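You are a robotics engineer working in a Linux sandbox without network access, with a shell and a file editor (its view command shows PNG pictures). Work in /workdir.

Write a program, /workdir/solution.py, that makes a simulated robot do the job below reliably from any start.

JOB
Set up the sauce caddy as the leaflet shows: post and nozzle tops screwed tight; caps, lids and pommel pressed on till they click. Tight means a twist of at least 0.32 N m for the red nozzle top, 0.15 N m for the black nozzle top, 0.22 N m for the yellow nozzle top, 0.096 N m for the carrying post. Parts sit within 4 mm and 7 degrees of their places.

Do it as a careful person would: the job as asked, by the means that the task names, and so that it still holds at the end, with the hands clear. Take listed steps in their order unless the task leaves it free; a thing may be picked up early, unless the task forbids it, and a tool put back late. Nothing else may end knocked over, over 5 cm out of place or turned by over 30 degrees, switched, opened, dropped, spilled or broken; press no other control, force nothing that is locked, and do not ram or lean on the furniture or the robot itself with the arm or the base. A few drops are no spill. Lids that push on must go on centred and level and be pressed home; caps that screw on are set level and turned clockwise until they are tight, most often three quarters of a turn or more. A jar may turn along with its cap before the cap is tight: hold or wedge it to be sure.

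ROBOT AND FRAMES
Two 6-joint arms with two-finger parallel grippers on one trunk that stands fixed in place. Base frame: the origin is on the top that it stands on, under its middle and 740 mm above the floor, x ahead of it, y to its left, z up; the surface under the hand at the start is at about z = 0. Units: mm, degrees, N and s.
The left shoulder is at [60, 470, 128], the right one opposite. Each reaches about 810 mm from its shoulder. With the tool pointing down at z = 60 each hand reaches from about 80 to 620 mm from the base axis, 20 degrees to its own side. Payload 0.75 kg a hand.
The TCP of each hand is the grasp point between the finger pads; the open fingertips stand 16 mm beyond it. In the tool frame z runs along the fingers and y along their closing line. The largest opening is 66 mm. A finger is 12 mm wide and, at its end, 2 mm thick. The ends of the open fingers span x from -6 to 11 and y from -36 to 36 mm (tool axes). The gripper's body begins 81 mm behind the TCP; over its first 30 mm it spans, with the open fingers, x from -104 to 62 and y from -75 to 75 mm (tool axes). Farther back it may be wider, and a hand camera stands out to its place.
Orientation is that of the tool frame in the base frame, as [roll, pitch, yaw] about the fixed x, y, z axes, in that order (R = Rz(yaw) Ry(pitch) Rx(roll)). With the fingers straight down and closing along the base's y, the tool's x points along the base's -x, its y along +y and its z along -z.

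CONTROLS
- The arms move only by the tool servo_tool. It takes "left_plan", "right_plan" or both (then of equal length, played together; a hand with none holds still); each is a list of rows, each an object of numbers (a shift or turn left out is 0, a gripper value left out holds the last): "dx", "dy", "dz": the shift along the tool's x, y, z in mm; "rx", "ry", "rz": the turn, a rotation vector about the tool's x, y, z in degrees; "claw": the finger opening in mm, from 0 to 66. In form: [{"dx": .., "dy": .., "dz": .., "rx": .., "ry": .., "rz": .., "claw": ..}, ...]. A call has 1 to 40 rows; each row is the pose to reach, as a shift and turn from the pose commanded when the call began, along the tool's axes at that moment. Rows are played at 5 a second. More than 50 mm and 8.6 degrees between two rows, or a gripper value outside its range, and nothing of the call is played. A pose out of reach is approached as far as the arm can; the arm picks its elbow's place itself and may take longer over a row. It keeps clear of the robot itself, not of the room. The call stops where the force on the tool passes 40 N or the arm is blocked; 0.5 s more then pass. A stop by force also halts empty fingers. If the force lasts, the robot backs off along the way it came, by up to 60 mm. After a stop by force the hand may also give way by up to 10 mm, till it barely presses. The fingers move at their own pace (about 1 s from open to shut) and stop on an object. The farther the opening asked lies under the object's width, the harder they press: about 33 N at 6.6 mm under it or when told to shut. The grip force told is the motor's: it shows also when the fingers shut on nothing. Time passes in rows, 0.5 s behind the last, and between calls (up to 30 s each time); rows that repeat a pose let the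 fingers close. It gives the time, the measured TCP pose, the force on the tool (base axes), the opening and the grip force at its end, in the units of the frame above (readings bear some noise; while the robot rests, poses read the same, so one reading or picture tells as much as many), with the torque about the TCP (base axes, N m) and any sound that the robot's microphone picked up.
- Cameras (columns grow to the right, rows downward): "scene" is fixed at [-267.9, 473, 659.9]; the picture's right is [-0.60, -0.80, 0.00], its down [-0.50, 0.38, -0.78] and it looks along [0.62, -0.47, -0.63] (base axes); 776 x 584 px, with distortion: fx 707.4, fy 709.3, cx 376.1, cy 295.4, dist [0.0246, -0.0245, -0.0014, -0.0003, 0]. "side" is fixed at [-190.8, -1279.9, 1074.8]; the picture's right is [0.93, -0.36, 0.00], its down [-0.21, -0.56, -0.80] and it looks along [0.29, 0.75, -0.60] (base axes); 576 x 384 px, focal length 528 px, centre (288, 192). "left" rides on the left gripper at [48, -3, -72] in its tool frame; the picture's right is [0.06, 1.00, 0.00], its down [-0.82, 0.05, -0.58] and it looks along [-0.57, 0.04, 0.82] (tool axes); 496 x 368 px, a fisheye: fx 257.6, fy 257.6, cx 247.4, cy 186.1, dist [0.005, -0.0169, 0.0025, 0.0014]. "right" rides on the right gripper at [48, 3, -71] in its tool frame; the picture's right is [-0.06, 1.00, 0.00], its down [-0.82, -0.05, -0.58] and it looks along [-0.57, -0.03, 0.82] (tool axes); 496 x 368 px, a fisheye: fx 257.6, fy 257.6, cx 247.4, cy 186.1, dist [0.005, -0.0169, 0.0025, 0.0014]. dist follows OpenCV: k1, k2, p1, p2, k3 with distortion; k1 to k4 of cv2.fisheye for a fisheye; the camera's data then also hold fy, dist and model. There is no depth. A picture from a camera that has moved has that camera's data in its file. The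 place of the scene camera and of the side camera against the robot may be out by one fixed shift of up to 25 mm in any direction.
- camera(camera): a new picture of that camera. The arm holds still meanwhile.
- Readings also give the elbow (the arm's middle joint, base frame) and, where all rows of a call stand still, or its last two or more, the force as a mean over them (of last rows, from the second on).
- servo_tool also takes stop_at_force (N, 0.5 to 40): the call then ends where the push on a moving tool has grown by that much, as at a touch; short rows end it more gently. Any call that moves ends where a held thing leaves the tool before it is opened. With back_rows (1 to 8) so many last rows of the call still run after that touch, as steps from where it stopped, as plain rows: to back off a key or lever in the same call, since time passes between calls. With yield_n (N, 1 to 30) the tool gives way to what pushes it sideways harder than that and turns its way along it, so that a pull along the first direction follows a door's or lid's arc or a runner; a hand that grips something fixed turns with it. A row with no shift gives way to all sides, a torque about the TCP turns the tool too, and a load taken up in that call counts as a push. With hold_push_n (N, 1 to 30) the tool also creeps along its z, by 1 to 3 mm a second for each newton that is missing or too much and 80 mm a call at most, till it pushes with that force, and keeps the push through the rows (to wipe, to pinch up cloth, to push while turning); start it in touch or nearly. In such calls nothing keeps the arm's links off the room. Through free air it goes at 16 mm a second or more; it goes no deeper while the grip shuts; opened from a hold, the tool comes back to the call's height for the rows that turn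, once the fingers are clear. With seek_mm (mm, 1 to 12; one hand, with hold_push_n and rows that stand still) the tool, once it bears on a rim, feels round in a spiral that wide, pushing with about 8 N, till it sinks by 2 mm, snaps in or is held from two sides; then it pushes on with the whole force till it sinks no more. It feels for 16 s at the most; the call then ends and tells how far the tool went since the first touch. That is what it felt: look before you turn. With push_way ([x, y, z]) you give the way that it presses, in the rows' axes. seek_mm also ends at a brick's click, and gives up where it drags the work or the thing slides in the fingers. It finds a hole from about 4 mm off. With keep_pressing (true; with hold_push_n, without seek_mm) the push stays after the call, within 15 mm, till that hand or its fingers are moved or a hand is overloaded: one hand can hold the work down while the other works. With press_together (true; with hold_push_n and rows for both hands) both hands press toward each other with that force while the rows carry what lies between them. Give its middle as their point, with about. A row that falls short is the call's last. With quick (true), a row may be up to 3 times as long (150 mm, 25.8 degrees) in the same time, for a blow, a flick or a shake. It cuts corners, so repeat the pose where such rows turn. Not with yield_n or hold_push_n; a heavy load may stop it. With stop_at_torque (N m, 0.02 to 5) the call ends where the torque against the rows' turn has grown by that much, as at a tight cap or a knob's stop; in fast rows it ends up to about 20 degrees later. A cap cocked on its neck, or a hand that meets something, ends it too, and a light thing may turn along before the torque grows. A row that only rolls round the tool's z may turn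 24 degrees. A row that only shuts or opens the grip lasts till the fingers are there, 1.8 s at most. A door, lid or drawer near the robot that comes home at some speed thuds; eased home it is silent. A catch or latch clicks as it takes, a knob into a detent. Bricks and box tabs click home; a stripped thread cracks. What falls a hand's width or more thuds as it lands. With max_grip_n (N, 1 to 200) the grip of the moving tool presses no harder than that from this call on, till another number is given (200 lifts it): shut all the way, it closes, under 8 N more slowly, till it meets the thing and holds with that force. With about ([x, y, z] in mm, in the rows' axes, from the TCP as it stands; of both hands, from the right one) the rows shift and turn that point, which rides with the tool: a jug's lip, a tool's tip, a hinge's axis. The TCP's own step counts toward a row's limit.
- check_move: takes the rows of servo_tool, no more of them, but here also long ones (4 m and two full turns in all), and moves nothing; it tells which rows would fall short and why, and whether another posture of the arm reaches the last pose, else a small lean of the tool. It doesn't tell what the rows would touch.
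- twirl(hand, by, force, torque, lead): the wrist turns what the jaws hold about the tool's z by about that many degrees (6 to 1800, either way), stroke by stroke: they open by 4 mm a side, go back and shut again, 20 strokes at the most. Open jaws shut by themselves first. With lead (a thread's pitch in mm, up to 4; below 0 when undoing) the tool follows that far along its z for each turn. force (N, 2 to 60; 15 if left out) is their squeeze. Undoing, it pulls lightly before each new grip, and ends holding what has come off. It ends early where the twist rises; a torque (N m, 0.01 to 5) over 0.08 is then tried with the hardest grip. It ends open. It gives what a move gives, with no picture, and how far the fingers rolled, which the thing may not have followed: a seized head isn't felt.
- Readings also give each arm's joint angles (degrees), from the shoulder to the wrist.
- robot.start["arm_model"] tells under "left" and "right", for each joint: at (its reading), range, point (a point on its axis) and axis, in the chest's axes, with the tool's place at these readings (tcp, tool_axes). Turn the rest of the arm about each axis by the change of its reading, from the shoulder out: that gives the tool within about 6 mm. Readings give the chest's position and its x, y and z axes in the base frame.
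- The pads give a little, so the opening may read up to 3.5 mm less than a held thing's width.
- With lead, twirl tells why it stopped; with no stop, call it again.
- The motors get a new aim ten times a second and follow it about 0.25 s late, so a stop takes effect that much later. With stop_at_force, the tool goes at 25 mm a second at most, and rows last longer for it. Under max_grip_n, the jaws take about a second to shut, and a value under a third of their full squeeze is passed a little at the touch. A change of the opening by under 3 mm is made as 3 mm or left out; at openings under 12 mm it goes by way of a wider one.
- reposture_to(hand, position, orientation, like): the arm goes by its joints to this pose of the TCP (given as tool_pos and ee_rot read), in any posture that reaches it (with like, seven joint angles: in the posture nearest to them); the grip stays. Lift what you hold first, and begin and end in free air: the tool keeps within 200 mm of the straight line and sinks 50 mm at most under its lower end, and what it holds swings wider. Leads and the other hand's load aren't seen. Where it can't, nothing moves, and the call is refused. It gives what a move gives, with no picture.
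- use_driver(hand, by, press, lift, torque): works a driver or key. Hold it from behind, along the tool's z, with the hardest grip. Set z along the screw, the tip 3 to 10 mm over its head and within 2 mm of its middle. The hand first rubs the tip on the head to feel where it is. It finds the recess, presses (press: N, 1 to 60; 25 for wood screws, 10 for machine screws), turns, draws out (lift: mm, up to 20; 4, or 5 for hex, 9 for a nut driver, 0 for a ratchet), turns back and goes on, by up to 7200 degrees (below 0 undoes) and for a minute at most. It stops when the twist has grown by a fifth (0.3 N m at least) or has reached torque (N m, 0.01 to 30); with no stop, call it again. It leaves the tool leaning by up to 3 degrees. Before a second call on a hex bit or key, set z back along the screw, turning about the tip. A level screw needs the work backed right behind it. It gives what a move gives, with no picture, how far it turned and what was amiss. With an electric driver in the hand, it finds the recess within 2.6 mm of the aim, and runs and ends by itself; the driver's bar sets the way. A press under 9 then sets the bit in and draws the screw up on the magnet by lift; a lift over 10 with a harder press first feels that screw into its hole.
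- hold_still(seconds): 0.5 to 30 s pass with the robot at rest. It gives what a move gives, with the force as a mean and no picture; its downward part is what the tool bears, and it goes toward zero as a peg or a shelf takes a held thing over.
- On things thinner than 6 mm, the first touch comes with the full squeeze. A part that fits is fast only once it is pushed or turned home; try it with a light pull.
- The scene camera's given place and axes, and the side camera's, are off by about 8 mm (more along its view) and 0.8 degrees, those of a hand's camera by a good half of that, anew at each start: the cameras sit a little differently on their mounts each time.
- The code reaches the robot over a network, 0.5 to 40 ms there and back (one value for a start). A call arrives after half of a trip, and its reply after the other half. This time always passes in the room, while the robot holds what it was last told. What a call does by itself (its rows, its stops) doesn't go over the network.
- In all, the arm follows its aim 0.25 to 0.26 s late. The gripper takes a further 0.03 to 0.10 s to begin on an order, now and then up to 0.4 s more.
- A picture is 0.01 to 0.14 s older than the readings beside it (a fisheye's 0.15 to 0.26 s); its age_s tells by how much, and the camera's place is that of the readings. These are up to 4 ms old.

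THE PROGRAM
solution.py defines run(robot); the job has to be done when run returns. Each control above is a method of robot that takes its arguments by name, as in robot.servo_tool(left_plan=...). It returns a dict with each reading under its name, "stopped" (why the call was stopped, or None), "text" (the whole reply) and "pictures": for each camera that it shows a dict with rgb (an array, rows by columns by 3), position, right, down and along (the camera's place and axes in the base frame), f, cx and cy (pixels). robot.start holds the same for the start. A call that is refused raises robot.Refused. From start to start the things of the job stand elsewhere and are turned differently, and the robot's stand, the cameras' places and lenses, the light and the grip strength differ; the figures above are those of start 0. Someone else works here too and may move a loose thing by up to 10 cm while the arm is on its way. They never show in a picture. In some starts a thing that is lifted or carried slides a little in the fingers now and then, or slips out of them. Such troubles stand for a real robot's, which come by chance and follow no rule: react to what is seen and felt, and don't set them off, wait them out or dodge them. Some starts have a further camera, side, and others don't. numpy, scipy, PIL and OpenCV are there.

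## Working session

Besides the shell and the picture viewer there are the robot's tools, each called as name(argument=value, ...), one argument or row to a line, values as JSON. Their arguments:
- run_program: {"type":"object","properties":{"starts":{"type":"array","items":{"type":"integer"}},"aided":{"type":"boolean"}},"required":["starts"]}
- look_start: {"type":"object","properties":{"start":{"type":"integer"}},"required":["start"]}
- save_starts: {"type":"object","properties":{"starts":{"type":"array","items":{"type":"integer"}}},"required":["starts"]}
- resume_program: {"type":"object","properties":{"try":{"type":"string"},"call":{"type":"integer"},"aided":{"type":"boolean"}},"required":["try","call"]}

Start 0 reads:
clock: 0.0
left_tool_pos: [296.4, 193.8, 285.7]
left_ee_rot: [179.4, -0.5, 179.9]
left_force: [-0.2, 0.1, 0.0]
left_moment: [0.01, 0.04, 0.01]
left_finger_gap: 66.0
left_grip_force: 0.0
left_joint angles: [49.5, 2.5, 0.0, 75.9, 0.0, 102.4, 49.3]
left_elbow: [106.8, 415.0, 424.9]
right_tool_pos: [332.4, -118.9, 252.2]
right_ee_rot: [-179.3, -0.6, -179.7]
right_force: [0.8, -0.1, -1.1]
right_moment: [0.03, 0.01, 0.0]
right_finger_gap: 66.0
right_grip_force: 0.2
right_joint angles: [52.2, 18.9, 0.0, 59.8, 0.1, 102.3, 51.9]
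right_elbow: [154.0, -348.9, 393.2]
chest position: [0.2, 0.0, 128.1]
chest axes: [[1.0, 0.0004, 0.0], [-0.0004, 1.0, 0.0], [0.0, 0.0, 1.0]]
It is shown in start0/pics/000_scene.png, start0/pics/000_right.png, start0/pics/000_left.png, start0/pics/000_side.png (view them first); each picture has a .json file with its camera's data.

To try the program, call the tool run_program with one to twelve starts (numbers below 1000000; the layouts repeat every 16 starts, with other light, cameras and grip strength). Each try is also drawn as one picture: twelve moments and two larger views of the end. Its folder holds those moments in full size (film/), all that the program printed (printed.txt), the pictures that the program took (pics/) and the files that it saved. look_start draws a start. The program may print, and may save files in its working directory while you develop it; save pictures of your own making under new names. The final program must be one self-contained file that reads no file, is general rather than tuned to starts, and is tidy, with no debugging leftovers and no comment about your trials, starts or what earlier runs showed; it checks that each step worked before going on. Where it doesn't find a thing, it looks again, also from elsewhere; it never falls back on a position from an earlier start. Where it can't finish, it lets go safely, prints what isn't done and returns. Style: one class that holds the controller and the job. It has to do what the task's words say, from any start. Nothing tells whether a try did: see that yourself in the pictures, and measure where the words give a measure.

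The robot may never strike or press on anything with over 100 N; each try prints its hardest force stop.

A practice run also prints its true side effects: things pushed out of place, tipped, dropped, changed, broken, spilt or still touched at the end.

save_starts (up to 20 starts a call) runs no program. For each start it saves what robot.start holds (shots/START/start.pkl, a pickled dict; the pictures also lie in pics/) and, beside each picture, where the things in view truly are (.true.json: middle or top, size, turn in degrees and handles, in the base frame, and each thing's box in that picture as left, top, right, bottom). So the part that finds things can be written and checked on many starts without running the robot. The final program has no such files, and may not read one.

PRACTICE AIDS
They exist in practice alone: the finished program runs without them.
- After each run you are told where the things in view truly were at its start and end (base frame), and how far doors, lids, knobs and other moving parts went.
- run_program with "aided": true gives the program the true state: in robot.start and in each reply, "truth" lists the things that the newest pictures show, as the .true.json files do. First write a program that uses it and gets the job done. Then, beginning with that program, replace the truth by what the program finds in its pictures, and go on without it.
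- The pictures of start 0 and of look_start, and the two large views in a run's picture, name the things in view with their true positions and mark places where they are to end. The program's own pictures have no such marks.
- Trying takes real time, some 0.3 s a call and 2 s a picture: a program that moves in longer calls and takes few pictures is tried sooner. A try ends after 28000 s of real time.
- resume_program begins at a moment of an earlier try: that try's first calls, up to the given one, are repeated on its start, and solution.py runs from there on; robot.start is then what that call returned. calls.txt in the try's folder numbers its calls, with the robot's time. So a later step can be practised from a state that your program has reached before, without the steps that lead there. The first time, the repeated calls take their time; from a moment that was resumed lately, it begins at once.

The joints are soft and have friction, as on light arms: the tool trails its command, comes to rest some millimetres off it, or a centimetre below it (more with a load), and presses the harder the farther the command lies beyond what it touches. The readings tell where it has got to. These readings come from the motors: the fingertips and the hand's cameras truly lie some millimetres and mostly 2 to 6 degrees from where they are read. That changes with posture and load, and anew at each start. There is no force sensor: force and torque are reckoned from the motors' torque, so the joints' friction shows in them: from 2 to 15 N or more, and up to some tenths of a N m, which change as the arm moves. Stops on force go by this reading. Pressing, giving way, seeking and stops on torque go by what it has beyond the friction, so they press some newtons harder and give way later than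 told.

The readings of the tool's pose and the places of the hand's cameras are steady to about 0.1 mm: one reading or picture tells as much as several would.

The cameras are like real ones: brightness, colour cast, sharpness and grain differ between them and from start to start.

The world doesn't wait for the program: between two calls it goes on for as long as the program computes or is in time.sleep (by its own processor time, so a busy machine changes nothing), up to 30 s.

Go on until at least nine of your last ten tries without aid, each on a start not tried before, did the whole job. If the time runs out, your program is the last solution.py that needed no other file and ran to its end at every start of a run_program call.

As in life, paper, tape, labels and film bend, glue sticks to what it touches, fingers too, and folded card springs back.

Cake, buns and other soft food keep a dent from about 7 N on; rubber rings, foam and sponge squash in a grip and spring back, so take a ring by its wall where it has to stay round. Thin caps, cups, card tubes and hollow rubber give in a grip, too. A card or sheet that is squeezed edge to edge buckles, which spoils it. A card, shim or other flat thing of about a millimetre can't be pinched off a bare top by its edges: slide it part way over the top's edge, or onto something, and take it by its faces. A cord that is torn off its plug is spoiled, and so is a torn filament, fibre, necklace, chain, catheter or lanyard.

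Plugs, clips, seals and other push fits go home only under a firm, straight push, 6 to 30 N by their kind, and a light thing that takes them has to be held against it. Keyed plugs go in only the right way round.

```bash
cd /workdir; ls -laR . | head -50; cat start0/pics/*.json; nproc; free -g; python3 -V; pip list 2>/dev/null
```

```text
.:
total 16
drwxr-xr-x  4 agent agent 4096 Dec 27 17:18 .
drwxr-xr-x 22 root  root  4096 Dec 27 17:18 ..
drwxr-xr-x  2 agent agent 4096 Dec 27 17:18 pics
drwxr-xr-x  3 agent agent 4096 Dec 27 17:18 start0

./pics:
total 8
drwxr-xr-x 2 agent agent 4096 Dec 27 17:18 .
drwxr-xr-x 4 agent agent 4096 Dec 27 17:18 ..

./start0:
total 12
drwxr-xr-x 3 agent agent 4096 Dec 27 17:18 .
drwxr-xr-x 4 agent agent 4096 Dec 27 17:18 ..
drwxr-xr-x 2 agent agent 4096 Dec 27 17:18 pics

./start0/pics:
total 1568
drwxr-xr-x 2 agent agent   4096 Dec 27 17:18 .
drwxr-xr-x 3 agent agent   4096 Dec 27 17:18 ..
-rw-r--r-- 1 agent agent    267 Jan  1  1970 000_left.json
-rw-r--r-- 1 agent agent 259031 Jan  1  1970 000_left.png
-rw-r--r-- 1 agent agent    272 Jan  1  1970 000_right.json
-rw-r--r-- 1 agent agent 295490 Jan  1  1970 000_right.png
-rw-r--r-- 1 agent agent    277 Jan  1  1970 000_scene.json
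-rw-r--r-- 1 agent agent 714729 Jan  1  1970 000_scene.png
-rw-r--r-- 1 agent agent    198 Jan  1  1970 000_side.json
-rw-r--r-- 1 agent agent 300888 Jan  1  1970 000_side.png
{"position": [250.6, 190.6, 358.2], "right": [-0.058, 0.9982, 0.0112], "down": [0.8212, 0.0413, 0.5691], "along": [0.5677, 0.0423, -0.8221], "f": 257.6, "cx": 247.4, "cy": 186.1, "fy": 257.6, "dist": [0.005, -0.0169, 0.0025, 0.0014], "model": "fisheye", "age_s": 0.2}{"position": [286.4, -115.3, 324.6], "right": [0.0555, 0.9984, -0.0129], "down": [0.8219, -0.0383, 0.5683], "along": [0.5669, -0.042, -0.8227], "f": 257.6, "cx": 247.4, "cy": 186.1, "fy": 257.6, "dist": [0.005, -0.0169, 0.0025, 0.0014], "model": "fisheye", "age_s": 0.233}{"position": [-267.9, 473.0, 659.9], "right": [-0.6005, -0.7996, 0.0], "down": [-0.5036, 0.3782, -0.7768], "along": [0.6211, -0.4665, -0.6298], "f": 707.4, "cx": 376.1, "cy": 295.4, "fy": 709.3, "dist": [0.0246, -0.0245, -0.0014, -0.0003, 0], "model": "radial", "age_s": 0.017}{"position": [-190.8, -1279.9, 1074.8], "right": [0.9336, -0.3583, 0.0], "down": [-0.2146, -0.5592, -0.8008], "along": [0.2869, 0.7476, -0.599], "f": 527.5, "cx": 288.0, "cy": 192.0, "age_s": 0.045}2
               total        used        free      shared  buff/cache   available
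Mem:               3           0           3           0           0           3
Swap:              0           0           0
Python 3.13.15
```

View /workdir/start0/pics/000_scene.png

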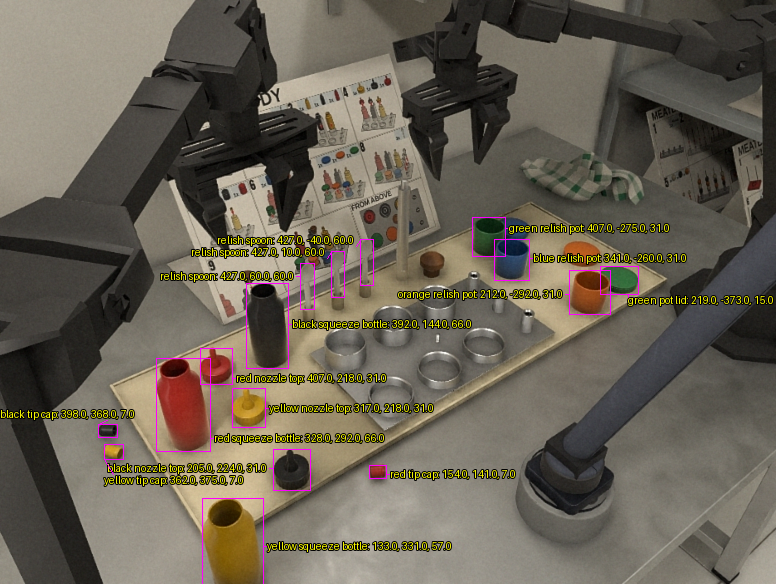

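View /workdir/start0/pics/000_right.png

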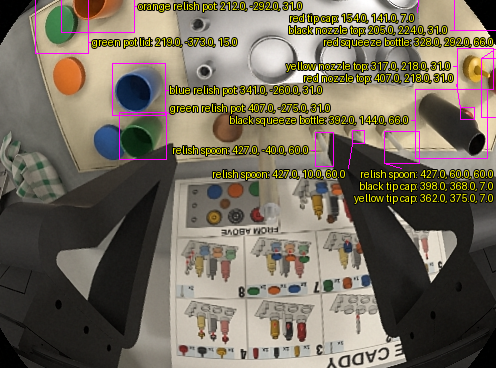

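View /workdir/start0/pics/000_left.png

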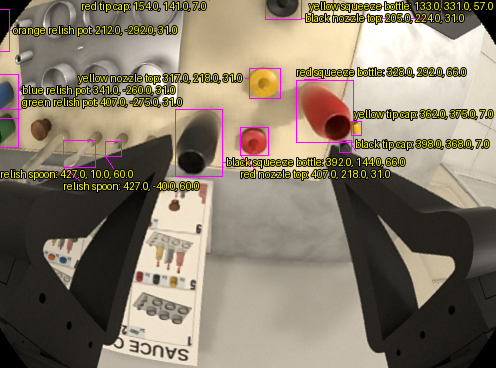

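View /workdir/start0/pics/000_side.png

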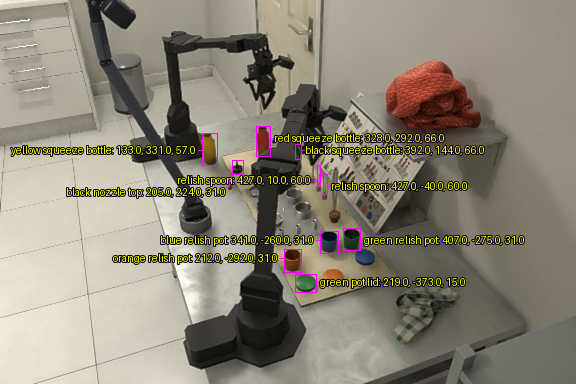

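save_starts(
  starts=[0,1,2,3,4,5,6,7,8,9,10,11,12,13,14,15],
)

```text
shots/0: start.pkl, pics/000_scene.true.json, pics/000_right.true.json, pics/000_left.true.json, pics/000_side.true.json
shots/1: start.pkl, pics/000_scene.true.json, pics/000_right.true.json, pics/000_left.true.json, pics/000_side.true.json
shots/2: start.pkl, pics/000_scene.true.json, pics/000_right.true.json, pics/000_left.true.json, pics/000_side.true.json
shots/3: start.pkl, pics/000_scene.true.json, pics/000_right.true.json, pics/000_left.true.json, pics/000_side.true.json
shots/4: start.pkl, pics/000_scene.true.json, pics/000_right.true.json, pics/000_left.true.json, pics/000_side.true.json
shots/5: start.pkl, pics/000_scene.true.json, pics/000_right.true.json, pics/000_left.true.json, pics/000_side.true.json
shots/6: start.pkl, pics/000_scene.true.json, pics/000_right.true.json, pics/000_left.true.json, pics/000_side.true.json
shots/7: start.pkl, pics/000_scene.true.json, pics/000_right.true.json, pics/000_left.true.json, pics/000_side.true.json
shots/8: start.pkl, pics/000_scene.true.json, pics/000_right.true.json, pics/000_left.true.json, pics/000_side.true.json
shots/9: start.pkl, pics/000_scene.true.json, pics/000_right.true.json, pics/000_left.true.json, pics/000_side.true.json
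shots/10: start.pkl, pics/000_scene.true.json, pics/000_right.true.json, pics/000_left.true.json, pics/000_side.true.json
shots/11: start.pkl, pics/000_scene.true.json, pics/000_right.true.json, pics/000_left.true.json, pics/000_side.true.json
shots/12: start.pkl, pics/000_scene.true.json, pics/000_right.true.json, pics/000_left.true.json, pics/000_side.true.json
shots/13: start.pkl, pics/000_scene.true.json, pics/000_right.true.json, pics/000_left.true.json, pics/000_side.true.json
shots/14: start.pkl, pics/000_scene.true.json, pics/000_right.true.json, pics/000_left.true.json, pics/000_side.true.json
shots/15: start.pkl, pics/000_scene.true.json, pics/000_right.true.json, pics/000_left.true.json, pics/000_side.true.json
```

```bash
cd /workdir; ls -R shots | head -40; python3 -c "
import numpy, scipy, cv2, PIL; print(numpy.__version__, scipy.__version__, cv2.__version__, PIL.__version__)"; python3 -m pip list 2>/dev/null; which gcc g++ cc
```

```text
shots:
0
1
10
11
12
13
14
15
2
3
4
5
6
7
8
9

shots/0:
pics
start.pkl

shots/0/pics:
000_left.json
000_left.png
000_left.true.json
000_right.json
000_right.png
000_right.true.json
000_scene.json
000_scene.png
000_scene.true.json
000_side.json
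000_side.png
000_side.true.json

shots/1:
pics
start.pkl

2.3.5 1.16.1 4.12.0 12.3.0which: no gcc in (/usr/local/sbin:/usr/local/bin:/usr/sbin:/usr/bin:/sbin:/bin)
which: no g++ in (/usr/local/sbin:/usr/local/bin:/usr/sbin:/usr/bin:/sbin:/bin)
which: no cc in (/usr/local/sbin:/usr/local/bin:/usr/sbin:/usr/bin:/sbin:/bin)
```

```bash
cd /workdir; python3 -c "
import pickle, json, numpy as np
s=pickle.load(open('shots/0/start.pkl','rb'))
def show(d,ind=0):
    for k,v in d.items():
        if isinstance(v,dict):
            print(' '*ind+str(k)+':'); show(v,ind+2)
        elif isinstance(v,np.ndarray) and v.size>20: print(' '*ind+str(k),v.shape,v.dtype)
        else: print(' '*ind+str(k),repr(v))
show(s)
"; for c in scene left right side; do echo $c; python3 -c "
import json
d=json.load(open('shots/0/pics/000_$c.true.json'))
print(type(d))
for x in (d if isinstance(d,list) else d.items()): print(x)
"; done
```

```text
stopped None
text 'clock: 0.0\nleft_tool_pos: [296.4, 193.8, 285.7]\nleft_ee_rot: [179.4, -0.5, 179.9]\nleft_force: [-0.2, 0.1, 0.0]\nleft_moment: [0.01, 0.04, 0.01]\nleft_finger_gap: 66.0\nleft_grip_force: 0.0\nleft_joint angles: [49.5, 2.5, 0.0, 75.9, 0.0, 102.4, 49.3]\nleft_elbow: [106.8, 415.0, 424.9]\nright_tool_pos: [332.4, -118.9, 252.2]\nright_ee_rot: [-179.3, -0.6, -179.7]\nright_force: [0.8, -0.1, -1.1]\nright_moment: [0.03, 0.01, 0.0]\nright_finger_gap: 66.0\nright_grip_force: 0.2\nright_joint angles: [52.2, 18.9, 0.0, 59.8, 0.1, 102.3, 51.9]\nright_elbow: [154.0, -348.9, 393.2]\nchest position: [0.2, 0.0, 128.1]\nchest axes: [[1.0, 0.0004, 0.0], [-0.0004, 1.0, 0.0], [0.0, 0.0, 1.0]]'
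clock 0.0
left_tool_pos [296.4, 193.8, 285.7]
left_ee_rot [179.4, -0.5, 179.9]
left_force [-0.2, 0.1, 0.0]
left_moment [0.01, 0.04, 0.01]
left_finger_gap 66.0
left_grip_force 0.0
left_joint angles [49.5, 2.5, 0.0, 75.9, 0.0, 102.4, 49.3]
left_elbow [106.8, 415.0, 424.9]
right_tool_pos [332.4, -118.9, 252.2]
right_ee_rot [-179.3, -0.6, -179.7]
right_force [0.8, -0.1, -1.1]
right_moment [0.03, 0.01, 0.0]
right_finger_gap 66.0
right_grip_force 0.2
right_joint angles [52.2, 18.9, 0.0, 59.8, 0.1, 102.3, 51.9]
right_elbow [154.0, -348.9, 393.2]
chest position [0.2, 0.0, 128.1]
chest axes [[1.0, 0.0004, 0.0], [-0.0004, 1.0, 0.0], [0.0, 0.0, 1.0]]
pictures:
  scene:
    position array([-267.9,  473. ,  659.9])
    right array([-0.6005, -0.7996,  0.    ])
    down array([-0.5036,  0.3782, -0.7768])
    along array([ 0.6211, -0.4665, -0.6298])
    f 707.4
    cx 376.1
    cy 295.4
    fy 709.3
    dist array([ 0.0246, -0.0245, -0.0014, -0.0003,  0.    ])
    model 'radial'
    age_s 0.017
    rgb (584, 776, 3) uint8
  right:
    position array([ 286.4, -115.3,  324.6])
    right array([ 0.0555,  0.9984, -0.0129])
    down array([ 0.8219, -0.0383,  0.5683])
    along array([ 0.5669, -0.042 , -0.8227])
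    f 257.6
    cx 247.4
    cy 186.1
    fy 257.6
    dist array([ 0.005 , -0.0169,  0.0025,  0.0014])
    model 'fisheye'
    age_s 0.233
    rgb (368, 496, 3) uint8
  left:
    position array([250.6, 190.6, 358.2])
    right array([-0.058 ,  0.9982,  0.0112])
    down array([0.8212, 0.0413, 0.5691])
    along array([ 0.5677,  0.0423, -0.8221])
    f 257.6
    cx 247.4
    cy 186.1
    fy 257.6
    dist array([ 0.005 , -0.0169,  0.0025,  0.0014])
    model 'fisheye'
    age_s 0.2
    rgb (368, 496, 3) uint8
  side:
    position array([ -190.8, -1279.9,  1074.8])
    right array([ 0.9336, -0.3583,  0.    ])
    down array([-0.2146, -0.5592, -0.8008])
    along array([ 0.2869,  0.7476, -0.599 ])
    f 527.5
    cx 288.0
    cy 192.0
    age_s 0.045
    rgb (384, 576, 3) uint8
arm_model:
  left:
    at [49.49, 2.52, 0.0, 75.86, -0.02, 102.44, 49.35]
    range [[-175.0, 175.0], [-104.0, 70.0], [0.0, 0.0], [2.0, 178.0], [-175.0, 175.0], [-105.0, 126.0], [-175.0, 175.0]]
    point [[60.0, 470.0, -48.0], [60.0, 470.0, 0.0], [60.0, 470.0, 0.0], [107.2, 414.7, 297.1], [234.5, 265.8, 337.4], [298.1, 191.3, 357.6], [297.1, 192.5, 252.8]]
    axis [[0.0, 0.0, -1.0], [0.7603, 0.6495, 0.0], [0.0, 0.0, 0.0], [0.7603, 0.6495, 0.0], [-0.6362, 0.7448, -0.2014], [0.7603, 0.6496, 0.0004], [0.009, -0.0111, 0.9999]]
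    slides [False, False, False, False, False, False, False]
    tcp [296.4, 193.5, 157.8]
    tool_axes [[-1.0, 0.0017, 0.0083], [0.0018, 0.9999, 0.0111], [-0.0082, 0.0111, -0.9999]]
  right:
    at [52.18, 18.85, 0.0, 59.77, 0.05, 102.29, 51.89]
    range [[-175.0, 175.0], [-104.0, 70.0], [0.0, 0.0], [2.0, 178.0], [-175.0, 175.0], [-105.0, 126.0], [-175.0, 175.0]]
    point [[60.0, -470.0, -48.0], [60.0, -470.0, 0.0], [60.0, -470.0, 0.0], [154.0, -348.9, 264.7], [274.2, -194.0, 304.2], [334.3, -116.6, 323.9], [333.2, -117.8, 219.2]]
    axis [[0.0, 0.0, 1.0], [-0.79, 0.6132, 0.0], [0.0, 0.0, 0.0], [-0.79, 0.6132, 0.0], [0.6011, 0.7744, 0.1973], [-0.7901, 0.613, 0.0009], [-0.0104, -0.0119, -0.9999]]
    slides [False, False, False, False, False, False, False]
    tcp [332.3, -119.0, 124.2]
    tool_axes [[-0.9999, -0.0043, 0.0097], [-0.0045, 0.9999, -0.0119], [-0.0096, -0.0119, -0.9999]]
scene
<class 'dict'>
('time_s', 0.0)
('things', [{'name': 'red squeeze bottle', 'centre': [328.0, 292.0, 66.0], 'size': [48.0, 48.0, 114.0], 'yaw': -123.0, 'tilt': 0, 'foot_top_z': [9.0, 123.0], 'box': [156, 358, 210, 451]}, {'name': 'black squeeze bottle', 'centre': [392.0, 144.0, 66.0], 'size': [48.0, 48.0, 114.0], 'yaw': 97.0, 'tilt': 0, 'foot_top_z': [9.0, 123.0], 'box': [246, 283, 288, 368]}, {'name': 'yellow squeeze bottle', 'centre': [133.0, 331.0, 57.0], 'size': [48.0, 48.0, 114.0], 'yaw': -159.0, 'tilt': 0, 'foot_top_z': [0.0, 114.0], 'box': [202, 498, 263, 598]}, {'name': 'green relish pot', 'centre': [407.0, -275.0, 31.0], 'size': [50.0, 49.0, 44.0], 'yaw': -90.0, 'tilt': 0, 'foot_top_z': [9.0, 53.0], 'box': [472, 217, 505, 256]}, {'name': 'relish spoon', 'centre': [427.0, 60.0, 60.0], 'size': [23.0, 8.0, 101.0], 'yaw': -90.0, 'tilt': 0, 'foot_top_z': [9.0, 110.0], 'box': [300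, 263, 314, 309]}, {'name': 'orange relish pot', 'centre': [212.0, -292.0, 31.0], 'size': [50.0, 49.0, 44.0], 'yaw': -44.0, 'tilt': 0, 'foot_top_z': [9.0, 53.0], 'box': [569, 270, 610, 314]}, {'name': 'relish spoon', 'centre': [427.0, 10.0, 60.0], 'size': [23.0, 8.0, 101.0], 'yaw': -90.0, 'tilt': 0, 'foot_top_z': [9.0, 110.0], 'box': [331, 251, 344, 297]}, {'name': 'blue relish pot', 'centre': [341.0, -260.0, 31.0], 'size': [50.0, 49.0, 44.0], 'yaw': -5.0, 'tilt': 0, 'foot_top_z': [9.0, 53.0], 'box': [494, 239, 529, 280]}, {'name': 'relish spoon', 'centre': [427.0, -40.0, 60.0], 'size': [23.0, 8.0, 101.0], 'yaw': -90.0, 'tilt': 0, 'foot_top_z': [9.0, 110.0], 'box': [360, 239, 373, 285]}, {'name': 'red nozzle top', 'centre': [407.0, 218.0, 31.0], 'size': [40.0, 40.0, 44.0], 'yaw': -90.0, 'tilt': 0, 'foot_top_z': [9.0, 53.0], 'box': [200, 348, 232, 384]}, {'name': 'red tip cap', 'centre': [154.0, 141.0, 7.0], 'size': [14.0, 14.0, 18.0], 'yaw': 59.0, 'tilt': 90, 'foot_top_z': [0.0, 14.0], 'box': [369, 465, 386, 478]}, {'name': 'black nozzle top', 'centre': [205.0, 224.0, 31.0], 'size': [40.0, 40.0, 44.0], 'yaw': 33.0, 'tilt': 0, 'foot_top_z': [9.0, 53.0], 'box': [273, 449, 310, 490]}, {'name': 'black tip cap', 'centre': [398.0, 368.0, 7.0], 'size': [14.0, 14.0, 18.0], 'yaw': -128.0, 'tilt': 90, 'foot_top_z': [0.0, 14.0], 'box': [98, 424, 117, 437]}, {'name': 'yellow nozzle top', 'centre': [317.0, 218.0, 31.0], 'size': [40.0, 40.0, 44.0], 'yaw': -90.0, 'tilt': 0, 'foot_top_z': [9.0, 53.0], 'box': [232, 388, 265, 427]}, {'name': 'yellow tip cap', 'centre': [362.0, 375.0, 7.0], 'size': [14.0, 14.0, 18.0], 'yaw': 38.0, 'tilt': 90, 'foot_top_z': [0.0, 14.0], 'box': [104, 444, 123, 459]}, {'name': 'green pot lid', 'centre': [219.0, -373.0, 15.0], 'size': [57.0, 57.0, 12.0], 'yaw':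 -177.0, 'tilt': 0, 'foot_top_z': [9.0, 21.0], 'box': [600, 266, 638, 294]}])
left
<class 'dict'>
('time_s', 0.0)
('things', [{'name': 'red squeeze bottle', 'centre': [328.0, 292.0, 66.0], 'size': [48.0, 48.0, 114.0], 'yaw': -123.0, 'tilt': 0, 'foot_top_z': [9.0, 123.0], 'box': [296, 80, 353, 142]}, {'name': 'black squeeze bottle', 'centre': [392.0, 144.0, 66.0], 'size': [48.0, 48.0, 114.0], 'yaw': 97.0, 'tilt': 0, 'foot_top_z': [9.0, 123.0], 'box': [175, 109, 222, 176]}, {'name': 'yellow squeeze bottle', 'centre': [133.0, 331.0, 57.0], 'size': [48.0, 48.0, 114.0], 'yaw': -159.0, 'tilt': 0, 'foot_top_z': [0.0, 114.0], 'box': [333, -67, 441, 18]}, {'name': 'green relish pot', 'centre': [407.0, -275.0, 31.0], 'size': [50.0, 49.0, 44.0], 'yaw': -90.0, 'tilt': 0, 'foot_top_z': [9.0, 53.0], 'box': [-14, 109, 18, 147]}, {'name': 'relish spoon', 'centre': [427.0, 60.0, 60.0], 'size': [23.0, 8.0, 101.0], 'yaw': -90.0, 'tilt': 0, 'foot_top_z': [9.0, 110.0]}, {'name': 'orange relish pot', 'centre': [212.0, -292.0, 31.0], 'size': [50.0, 49.0, 44.0], 'yaw': -44.0, 'tilt': 0, 'foot_top_z': [9.0, 53.0], 'box': [-19, 9, 9, 51]}, {'name': 'relish spoon', 'centre': [427.0, 10.0, 60.0], 'size': [23.0, 8.0, 101.0], 'yaw': -90.0, 'tilt': 0, 'foot_top_z': [9.0, 110.0], 'box': [105, 141, 121, 156]}, {'name': 'blue relish pot', 'centre': [341.0, -260.0, 31.0], 'size': [50.0, 49.0, 44.0], 'yaw': -5.0, 'tilt': 0, 'foot_top_z': [9.0, 53.0], 'box': [-20, 74, 18, 118]}, {'name': 'relish spoon', 'centre': [427.0, -40.0, 60.0], 'size': [23.0, 8.0, 101.0], 'yaw': -90.0, 'tilt': 0, 'foot_top_z': [9.0, 110.0], 'box': [63, 140, 95, 167]}, {'name': 'red nozzle top', 'centre': [407.0, 218.0, 31.0], 'size': [40.0, 40.0, 44.0], 'yaw': -90.0, 'tilt': 0, 'foot_top_z': [9.0, 53.0], 'box': [240, 127, 268, 155]},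 {'name': 'red tip cap', 'centre': [154.0, 141.0, 7.0], 'size': [14.0, 14.0, 18.0], 'yaw': 59.0, 'tilt': 90, 'foot_top_z': [0.0, 14.0], 'box': [213, -47, 231, -32]}, {'name': 'black nozzle top', 'centre': [205.0, 224.0, 31.0], 'size': [40.0, 40.0, 44.0], 'yaw': 33.0, 'tilt': 0, 'foot_top_z': [9.0, 53.0], 'box': [265, -13, 301, 19]}, {'name': 'black tip cap', 'centre': [398.0, 368.0, 7.0], 'size': [14.0, 14.0, 18.0], 'yaw': -128.0, 'tilt': 90, 'foot_top_z': [0.0, 14.0], 'box': [339, 140, 351, 152]}, {'name': 'yellow nozzle top', 'centre': [317.0, 218.0, 31.0], 'size': [40.0, 40.0, 44.0], 'yaw': -90.0, 'tilt': 0, 'foot_top_z': [9.0, 53.0], 'box': [249, 68, 280, 98]}, {'name': 'yellow tip cap', 'centre': [362.0, 375.0, 7.0], 'size': [14.0, 14.0, 18.0], 'yaw': 38.0, 'tilt': 90, 'foot_top_z': [0.0, 14.0], 'box': [351, 121, 361, 135]}, {'name': 'green pot lid', 'centre': [219.0, -373.0, 15.0], 'size': [57.0, 57.0, 12.0], 'yaw': -177.0, 'tilt': 0, 'foot_top_z': [9.0, 21.0]}])
right
<class 'dict'>
('time_s', 0.0)
('things', [{'name': 'red squeeze bottle', 'centre': [328.0, 292.0, 66.0], 'size': [48.0, 48.0, 114.0], 'yaw': -123.0, 'tilt': 0, 'foot_top_z': [9.0, 123.0], 'box': [481, 58, 530, 117]}, {'name': 'black squeeze bottle', 'centre': [392.0, 144.0, 66.0], 'size': [48.0, 48.0, 114.0], 'yaw': 97.0, 'tilt': 0, 'foot_top_z': [9.0, 123.0], 'box': [415, 89, 487, 158]}, {'name': 'yellow squeeze bottle', 'centre': [133.0, 331.0, 57.0], 'size': [48.0, 48.0, 114.0], 'yaw': -159.0, 'tilt': 0, 'foot_top_z': [0.0, 114.0]}, {'name': 'green relish pot', 'centre': [407.0, -275.0, 31.0], 'size': [50.0, 49.0, 44.0], 'yaw': -90.0, 'tilt': 0, 'foot_top_z': [9.0, 53.0], 'box': [119, 112, 166, 159]}, {'name': 'relish spoon', 'centre': [427.0, 60.0, 60.0], 'size': [23.0, 8.0, 101.0], 'yaw': -90.0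, 'tilt': 0, 'foot_top_z': [9.0, 110.0], 'box': [384, 131, 419, 163]}, {'name': 'orange relish pot', 'centre': [212.0, -292.0, 31.0], 'size': [50.0, 49.0, 44.0], 'yaw': -44.0, 'tilt': 0, 'foot_top_z': [9.0, 53.0], 'box': [61, -33, 134, 32]}, {'name': 'relish spoon', 'centre': [427.0, 10.0, 60.0], 'size': [23.0, 8.0, 101.0], 'yaw': -90.0, 'tilt': 0, 'foot_top_z': [9.0, 110.0], 'box': [352, 130, 364, 143]}, {'name': 'blue relish pot', 'centre': [341.0, -260.0, 31.0], 'size': [50.0, 49.0, 44.0], 'yaw': -5.0, 'tilt': 0, 'foot_top_z': [9.0, 53.0], 'box': [112, 63, 165, 115]}, {'name': 'relish spoon', 'centre': [427.0, -40.0, 60.0], 'size': [23.0, 8.0, 101.0], 'yaw': -90.0, 'tilt': 0, 'foot_top_z': [9.0, 110.0], 'box': [315, 132, 333, 166]}, {'name': 'red nozzle top', 'centre': [407.0, 218.0, 31.0], 'size': [40.0, 40.0, 44.0], 'yaw': -90.0, 'tilt': 0, 'foot_top_z': [9.0, 53.0], 'box': [460, 107, 474, 119]}, {'name': 'red tip cap', 'centre': [154.0, 141.0, 7.0], 'size': [14.0, 14.0, 18.0], 'yaw': 59.0, 'tilt': 90, 'foot_top_z': [0.0, 14.0], 'box': [421, -60, 450, -33]}, {'name': 'black nozzle top', 'centre': [205.0, 224.0, 31.0], 'size': [40.0, 40.0, 44.0], 'yaw': 33.0, 'tilt': 0, 'foot_top_z': [9.0, 53.0], 'box': [454, -28, 507, 30]}, {'name': 'black tip cap', 'centre': [398.0, 368.0, 7.0], 'size': [14.0, 14.0, 18.0], 'yaw': -128.0, 'tilt': 90, 'foot_top_z': [0.0, 14.0], 'box': [503, 113, 512, 127]}, {'name': 'yellow nozzle top', 'centre': [317.0, 218.0, 31.0], 'size': [40.0, 40.0, 44.0], 'yaw': -90.0, 'tilt': 0, 'foot_top_z': [9.0, 53.0], 'box': [457, 48, 493, 89]}, {'name': 'yellow tip cap', 'centre': [362.0, 375.0, 7.0], 'size': [14.0, 14.0, 18.0], 'yaw': 38.0, 'tilt': 90, 'foot_top_z': [0.0, 14.0], 'box': [511, 104, 517, 110]}, {'name': 'green pot lid', 'centre': [219.0, -373.0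, 15.0], 'size': [57.0, 57.0, 12.0], 'yaw': -177.0, 'tilt': 0, 'foot_top_z': [9.0, 21.0], 'box': [35, -6, 88, 53]}])
side
<class 'dict'>
('time_s', 0.0)
('things', [{'name': 'red squeeze bottle', 'centre': [328.0, 292.0, 66.0], 'size': [48.0, 48.0, 114.0], 'yaw': -123.0, 'tilt': 0, 'foot_top_z': [9.0, 123.0], 'box': [256, 126, 270, 156]}, {'name': 'black squeeze bottle', 'centre': [392.0, 144.0, 66.0], 'size': [48.0, 48.0, 114.0], 'yaw': 97.0, 'tilt': 0, 'foot_top_z': [9.0, 123.0], 'box': [295, 144, 301, 159]}, {'name': 'yellow squeeze bottle', 'centre': [133.0, 331.0, 57.0], 'size': [48.0, 48.0, 114.0], 'yaw': -159.0, 'tilt': 0, 'foot_top_z': [0.0, 114.0], 'box': [202, 133, 217, 165]}, {'name': 'green relish pot', 'centre': [407.0, -275.0, 31.0], 'size': [50.0, 49.0, 44.0], 'yaw': -90.0, 'tilt': 0, 'foot_top_z': [9.0, 53.0], 'box': [343, 228, 360, 250]}, {'name': 'relish spoon', 'centre': [427.0, 60.0, 60.0], 'size': [23.0, 8.0, 101.0], 'yaw': -90.0, 'tilt': 0, 'foot_top_z': [9.0, 110.0]}, {'name': 'orange relish pot', 'centre': [212.0, -292.0, 31.0], 'size': [50.0, 49.0, 44.0], 'yaw': -44.0, 'tilt': 0, 'foot_top_z': [9.0, 53.0], 'box': [284, 249, 301, 272]}, {'name': 'relish spoon', 'centre': [427.0, 10.0, 60.0], 'size': [23.0, 8.0, 101.0], 'yaw': -90.0, 'tilt': 0, 'foot_top_z': [9.0, 110.0], 'box': [317, 165, 320, 186]}, {'name': 'blue relish pot', 'centre': [341.0, -260.0, 31.0], 'size': [50.0, 49.0, 44.0], 'yaw': -5.0, 'tilt': 0, 'foot_top_z': [9.0, 53.0], 'box': [320, 231, 338, 253]}, {'name': 'relish spoon', 'centre': [427.0, -40.0, 60.0], 'size': [23.0, 8.0, 101.0], 'yaw': -90.0, 'tilt': 0, 'foot_top_z': [9.0, 110.0], 'box': [323, 174, 327, 194]}, {'name': 'red nozzle top', 'centre': [407.0, 218.0, 31.0], 'size': [40.0, 40.0, 44.0], 'yaw': -90.0, 'tilt': 0, 'foot_top_z':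 [9.0, 53.0]}, {'name': 'red tip cap', 'centre': [154.0, 141.0, 7.0], 'size': [14.0, 14.0, 18.0], 'yaw': 59.0, 'tilt': 90, 'foot_top_z': [0.0, 14.0]}, {'name': 'black nozzle top', 'centre': [205.0, 224.0, 31.0], 'size': [40.0, 40.0, 44.0], 'yaw': 33.0, 'tilt': 0, 'foot_top_z': [9.0, 53.0], 'box': [232, 160, 243, 174]}, {'name': 'black tip cap', 'centre': [398.0, 368.0, 7.0], 'size': [14.0, 14.0, 18.0], 'yaw': -128.0, 'tilt': 90, 'foot_top_z': [0.0, 14.0]}, {'name': 'yellow nozzle top', 'centre': [317.0, 218.0, 31.0], 'size': [40.0, 40.0, 44.0], 'yaw': -90.0, 'tilt': 0, 'foot_top_z': [9.0, 53.0]}, {'name': 'yellow tip cap', 'centre': [362.0, 375.0, 7.0], 'size': [14.0, 14.0, 18.0], 'yaw': 38.0, 'tilt': 90, 'foot_top_z': [0.0, 14.0]}, {'name': 'green pot lid', 'centre': [219.0, -373.0, 15.0], 'size': [57.0, 57.0, 12.0], 'yaw': -177.0, 'tilt': 0, 'foot_top_z': [9.0, 21.0], 'box': [295, 274, 316, 292]}])
```

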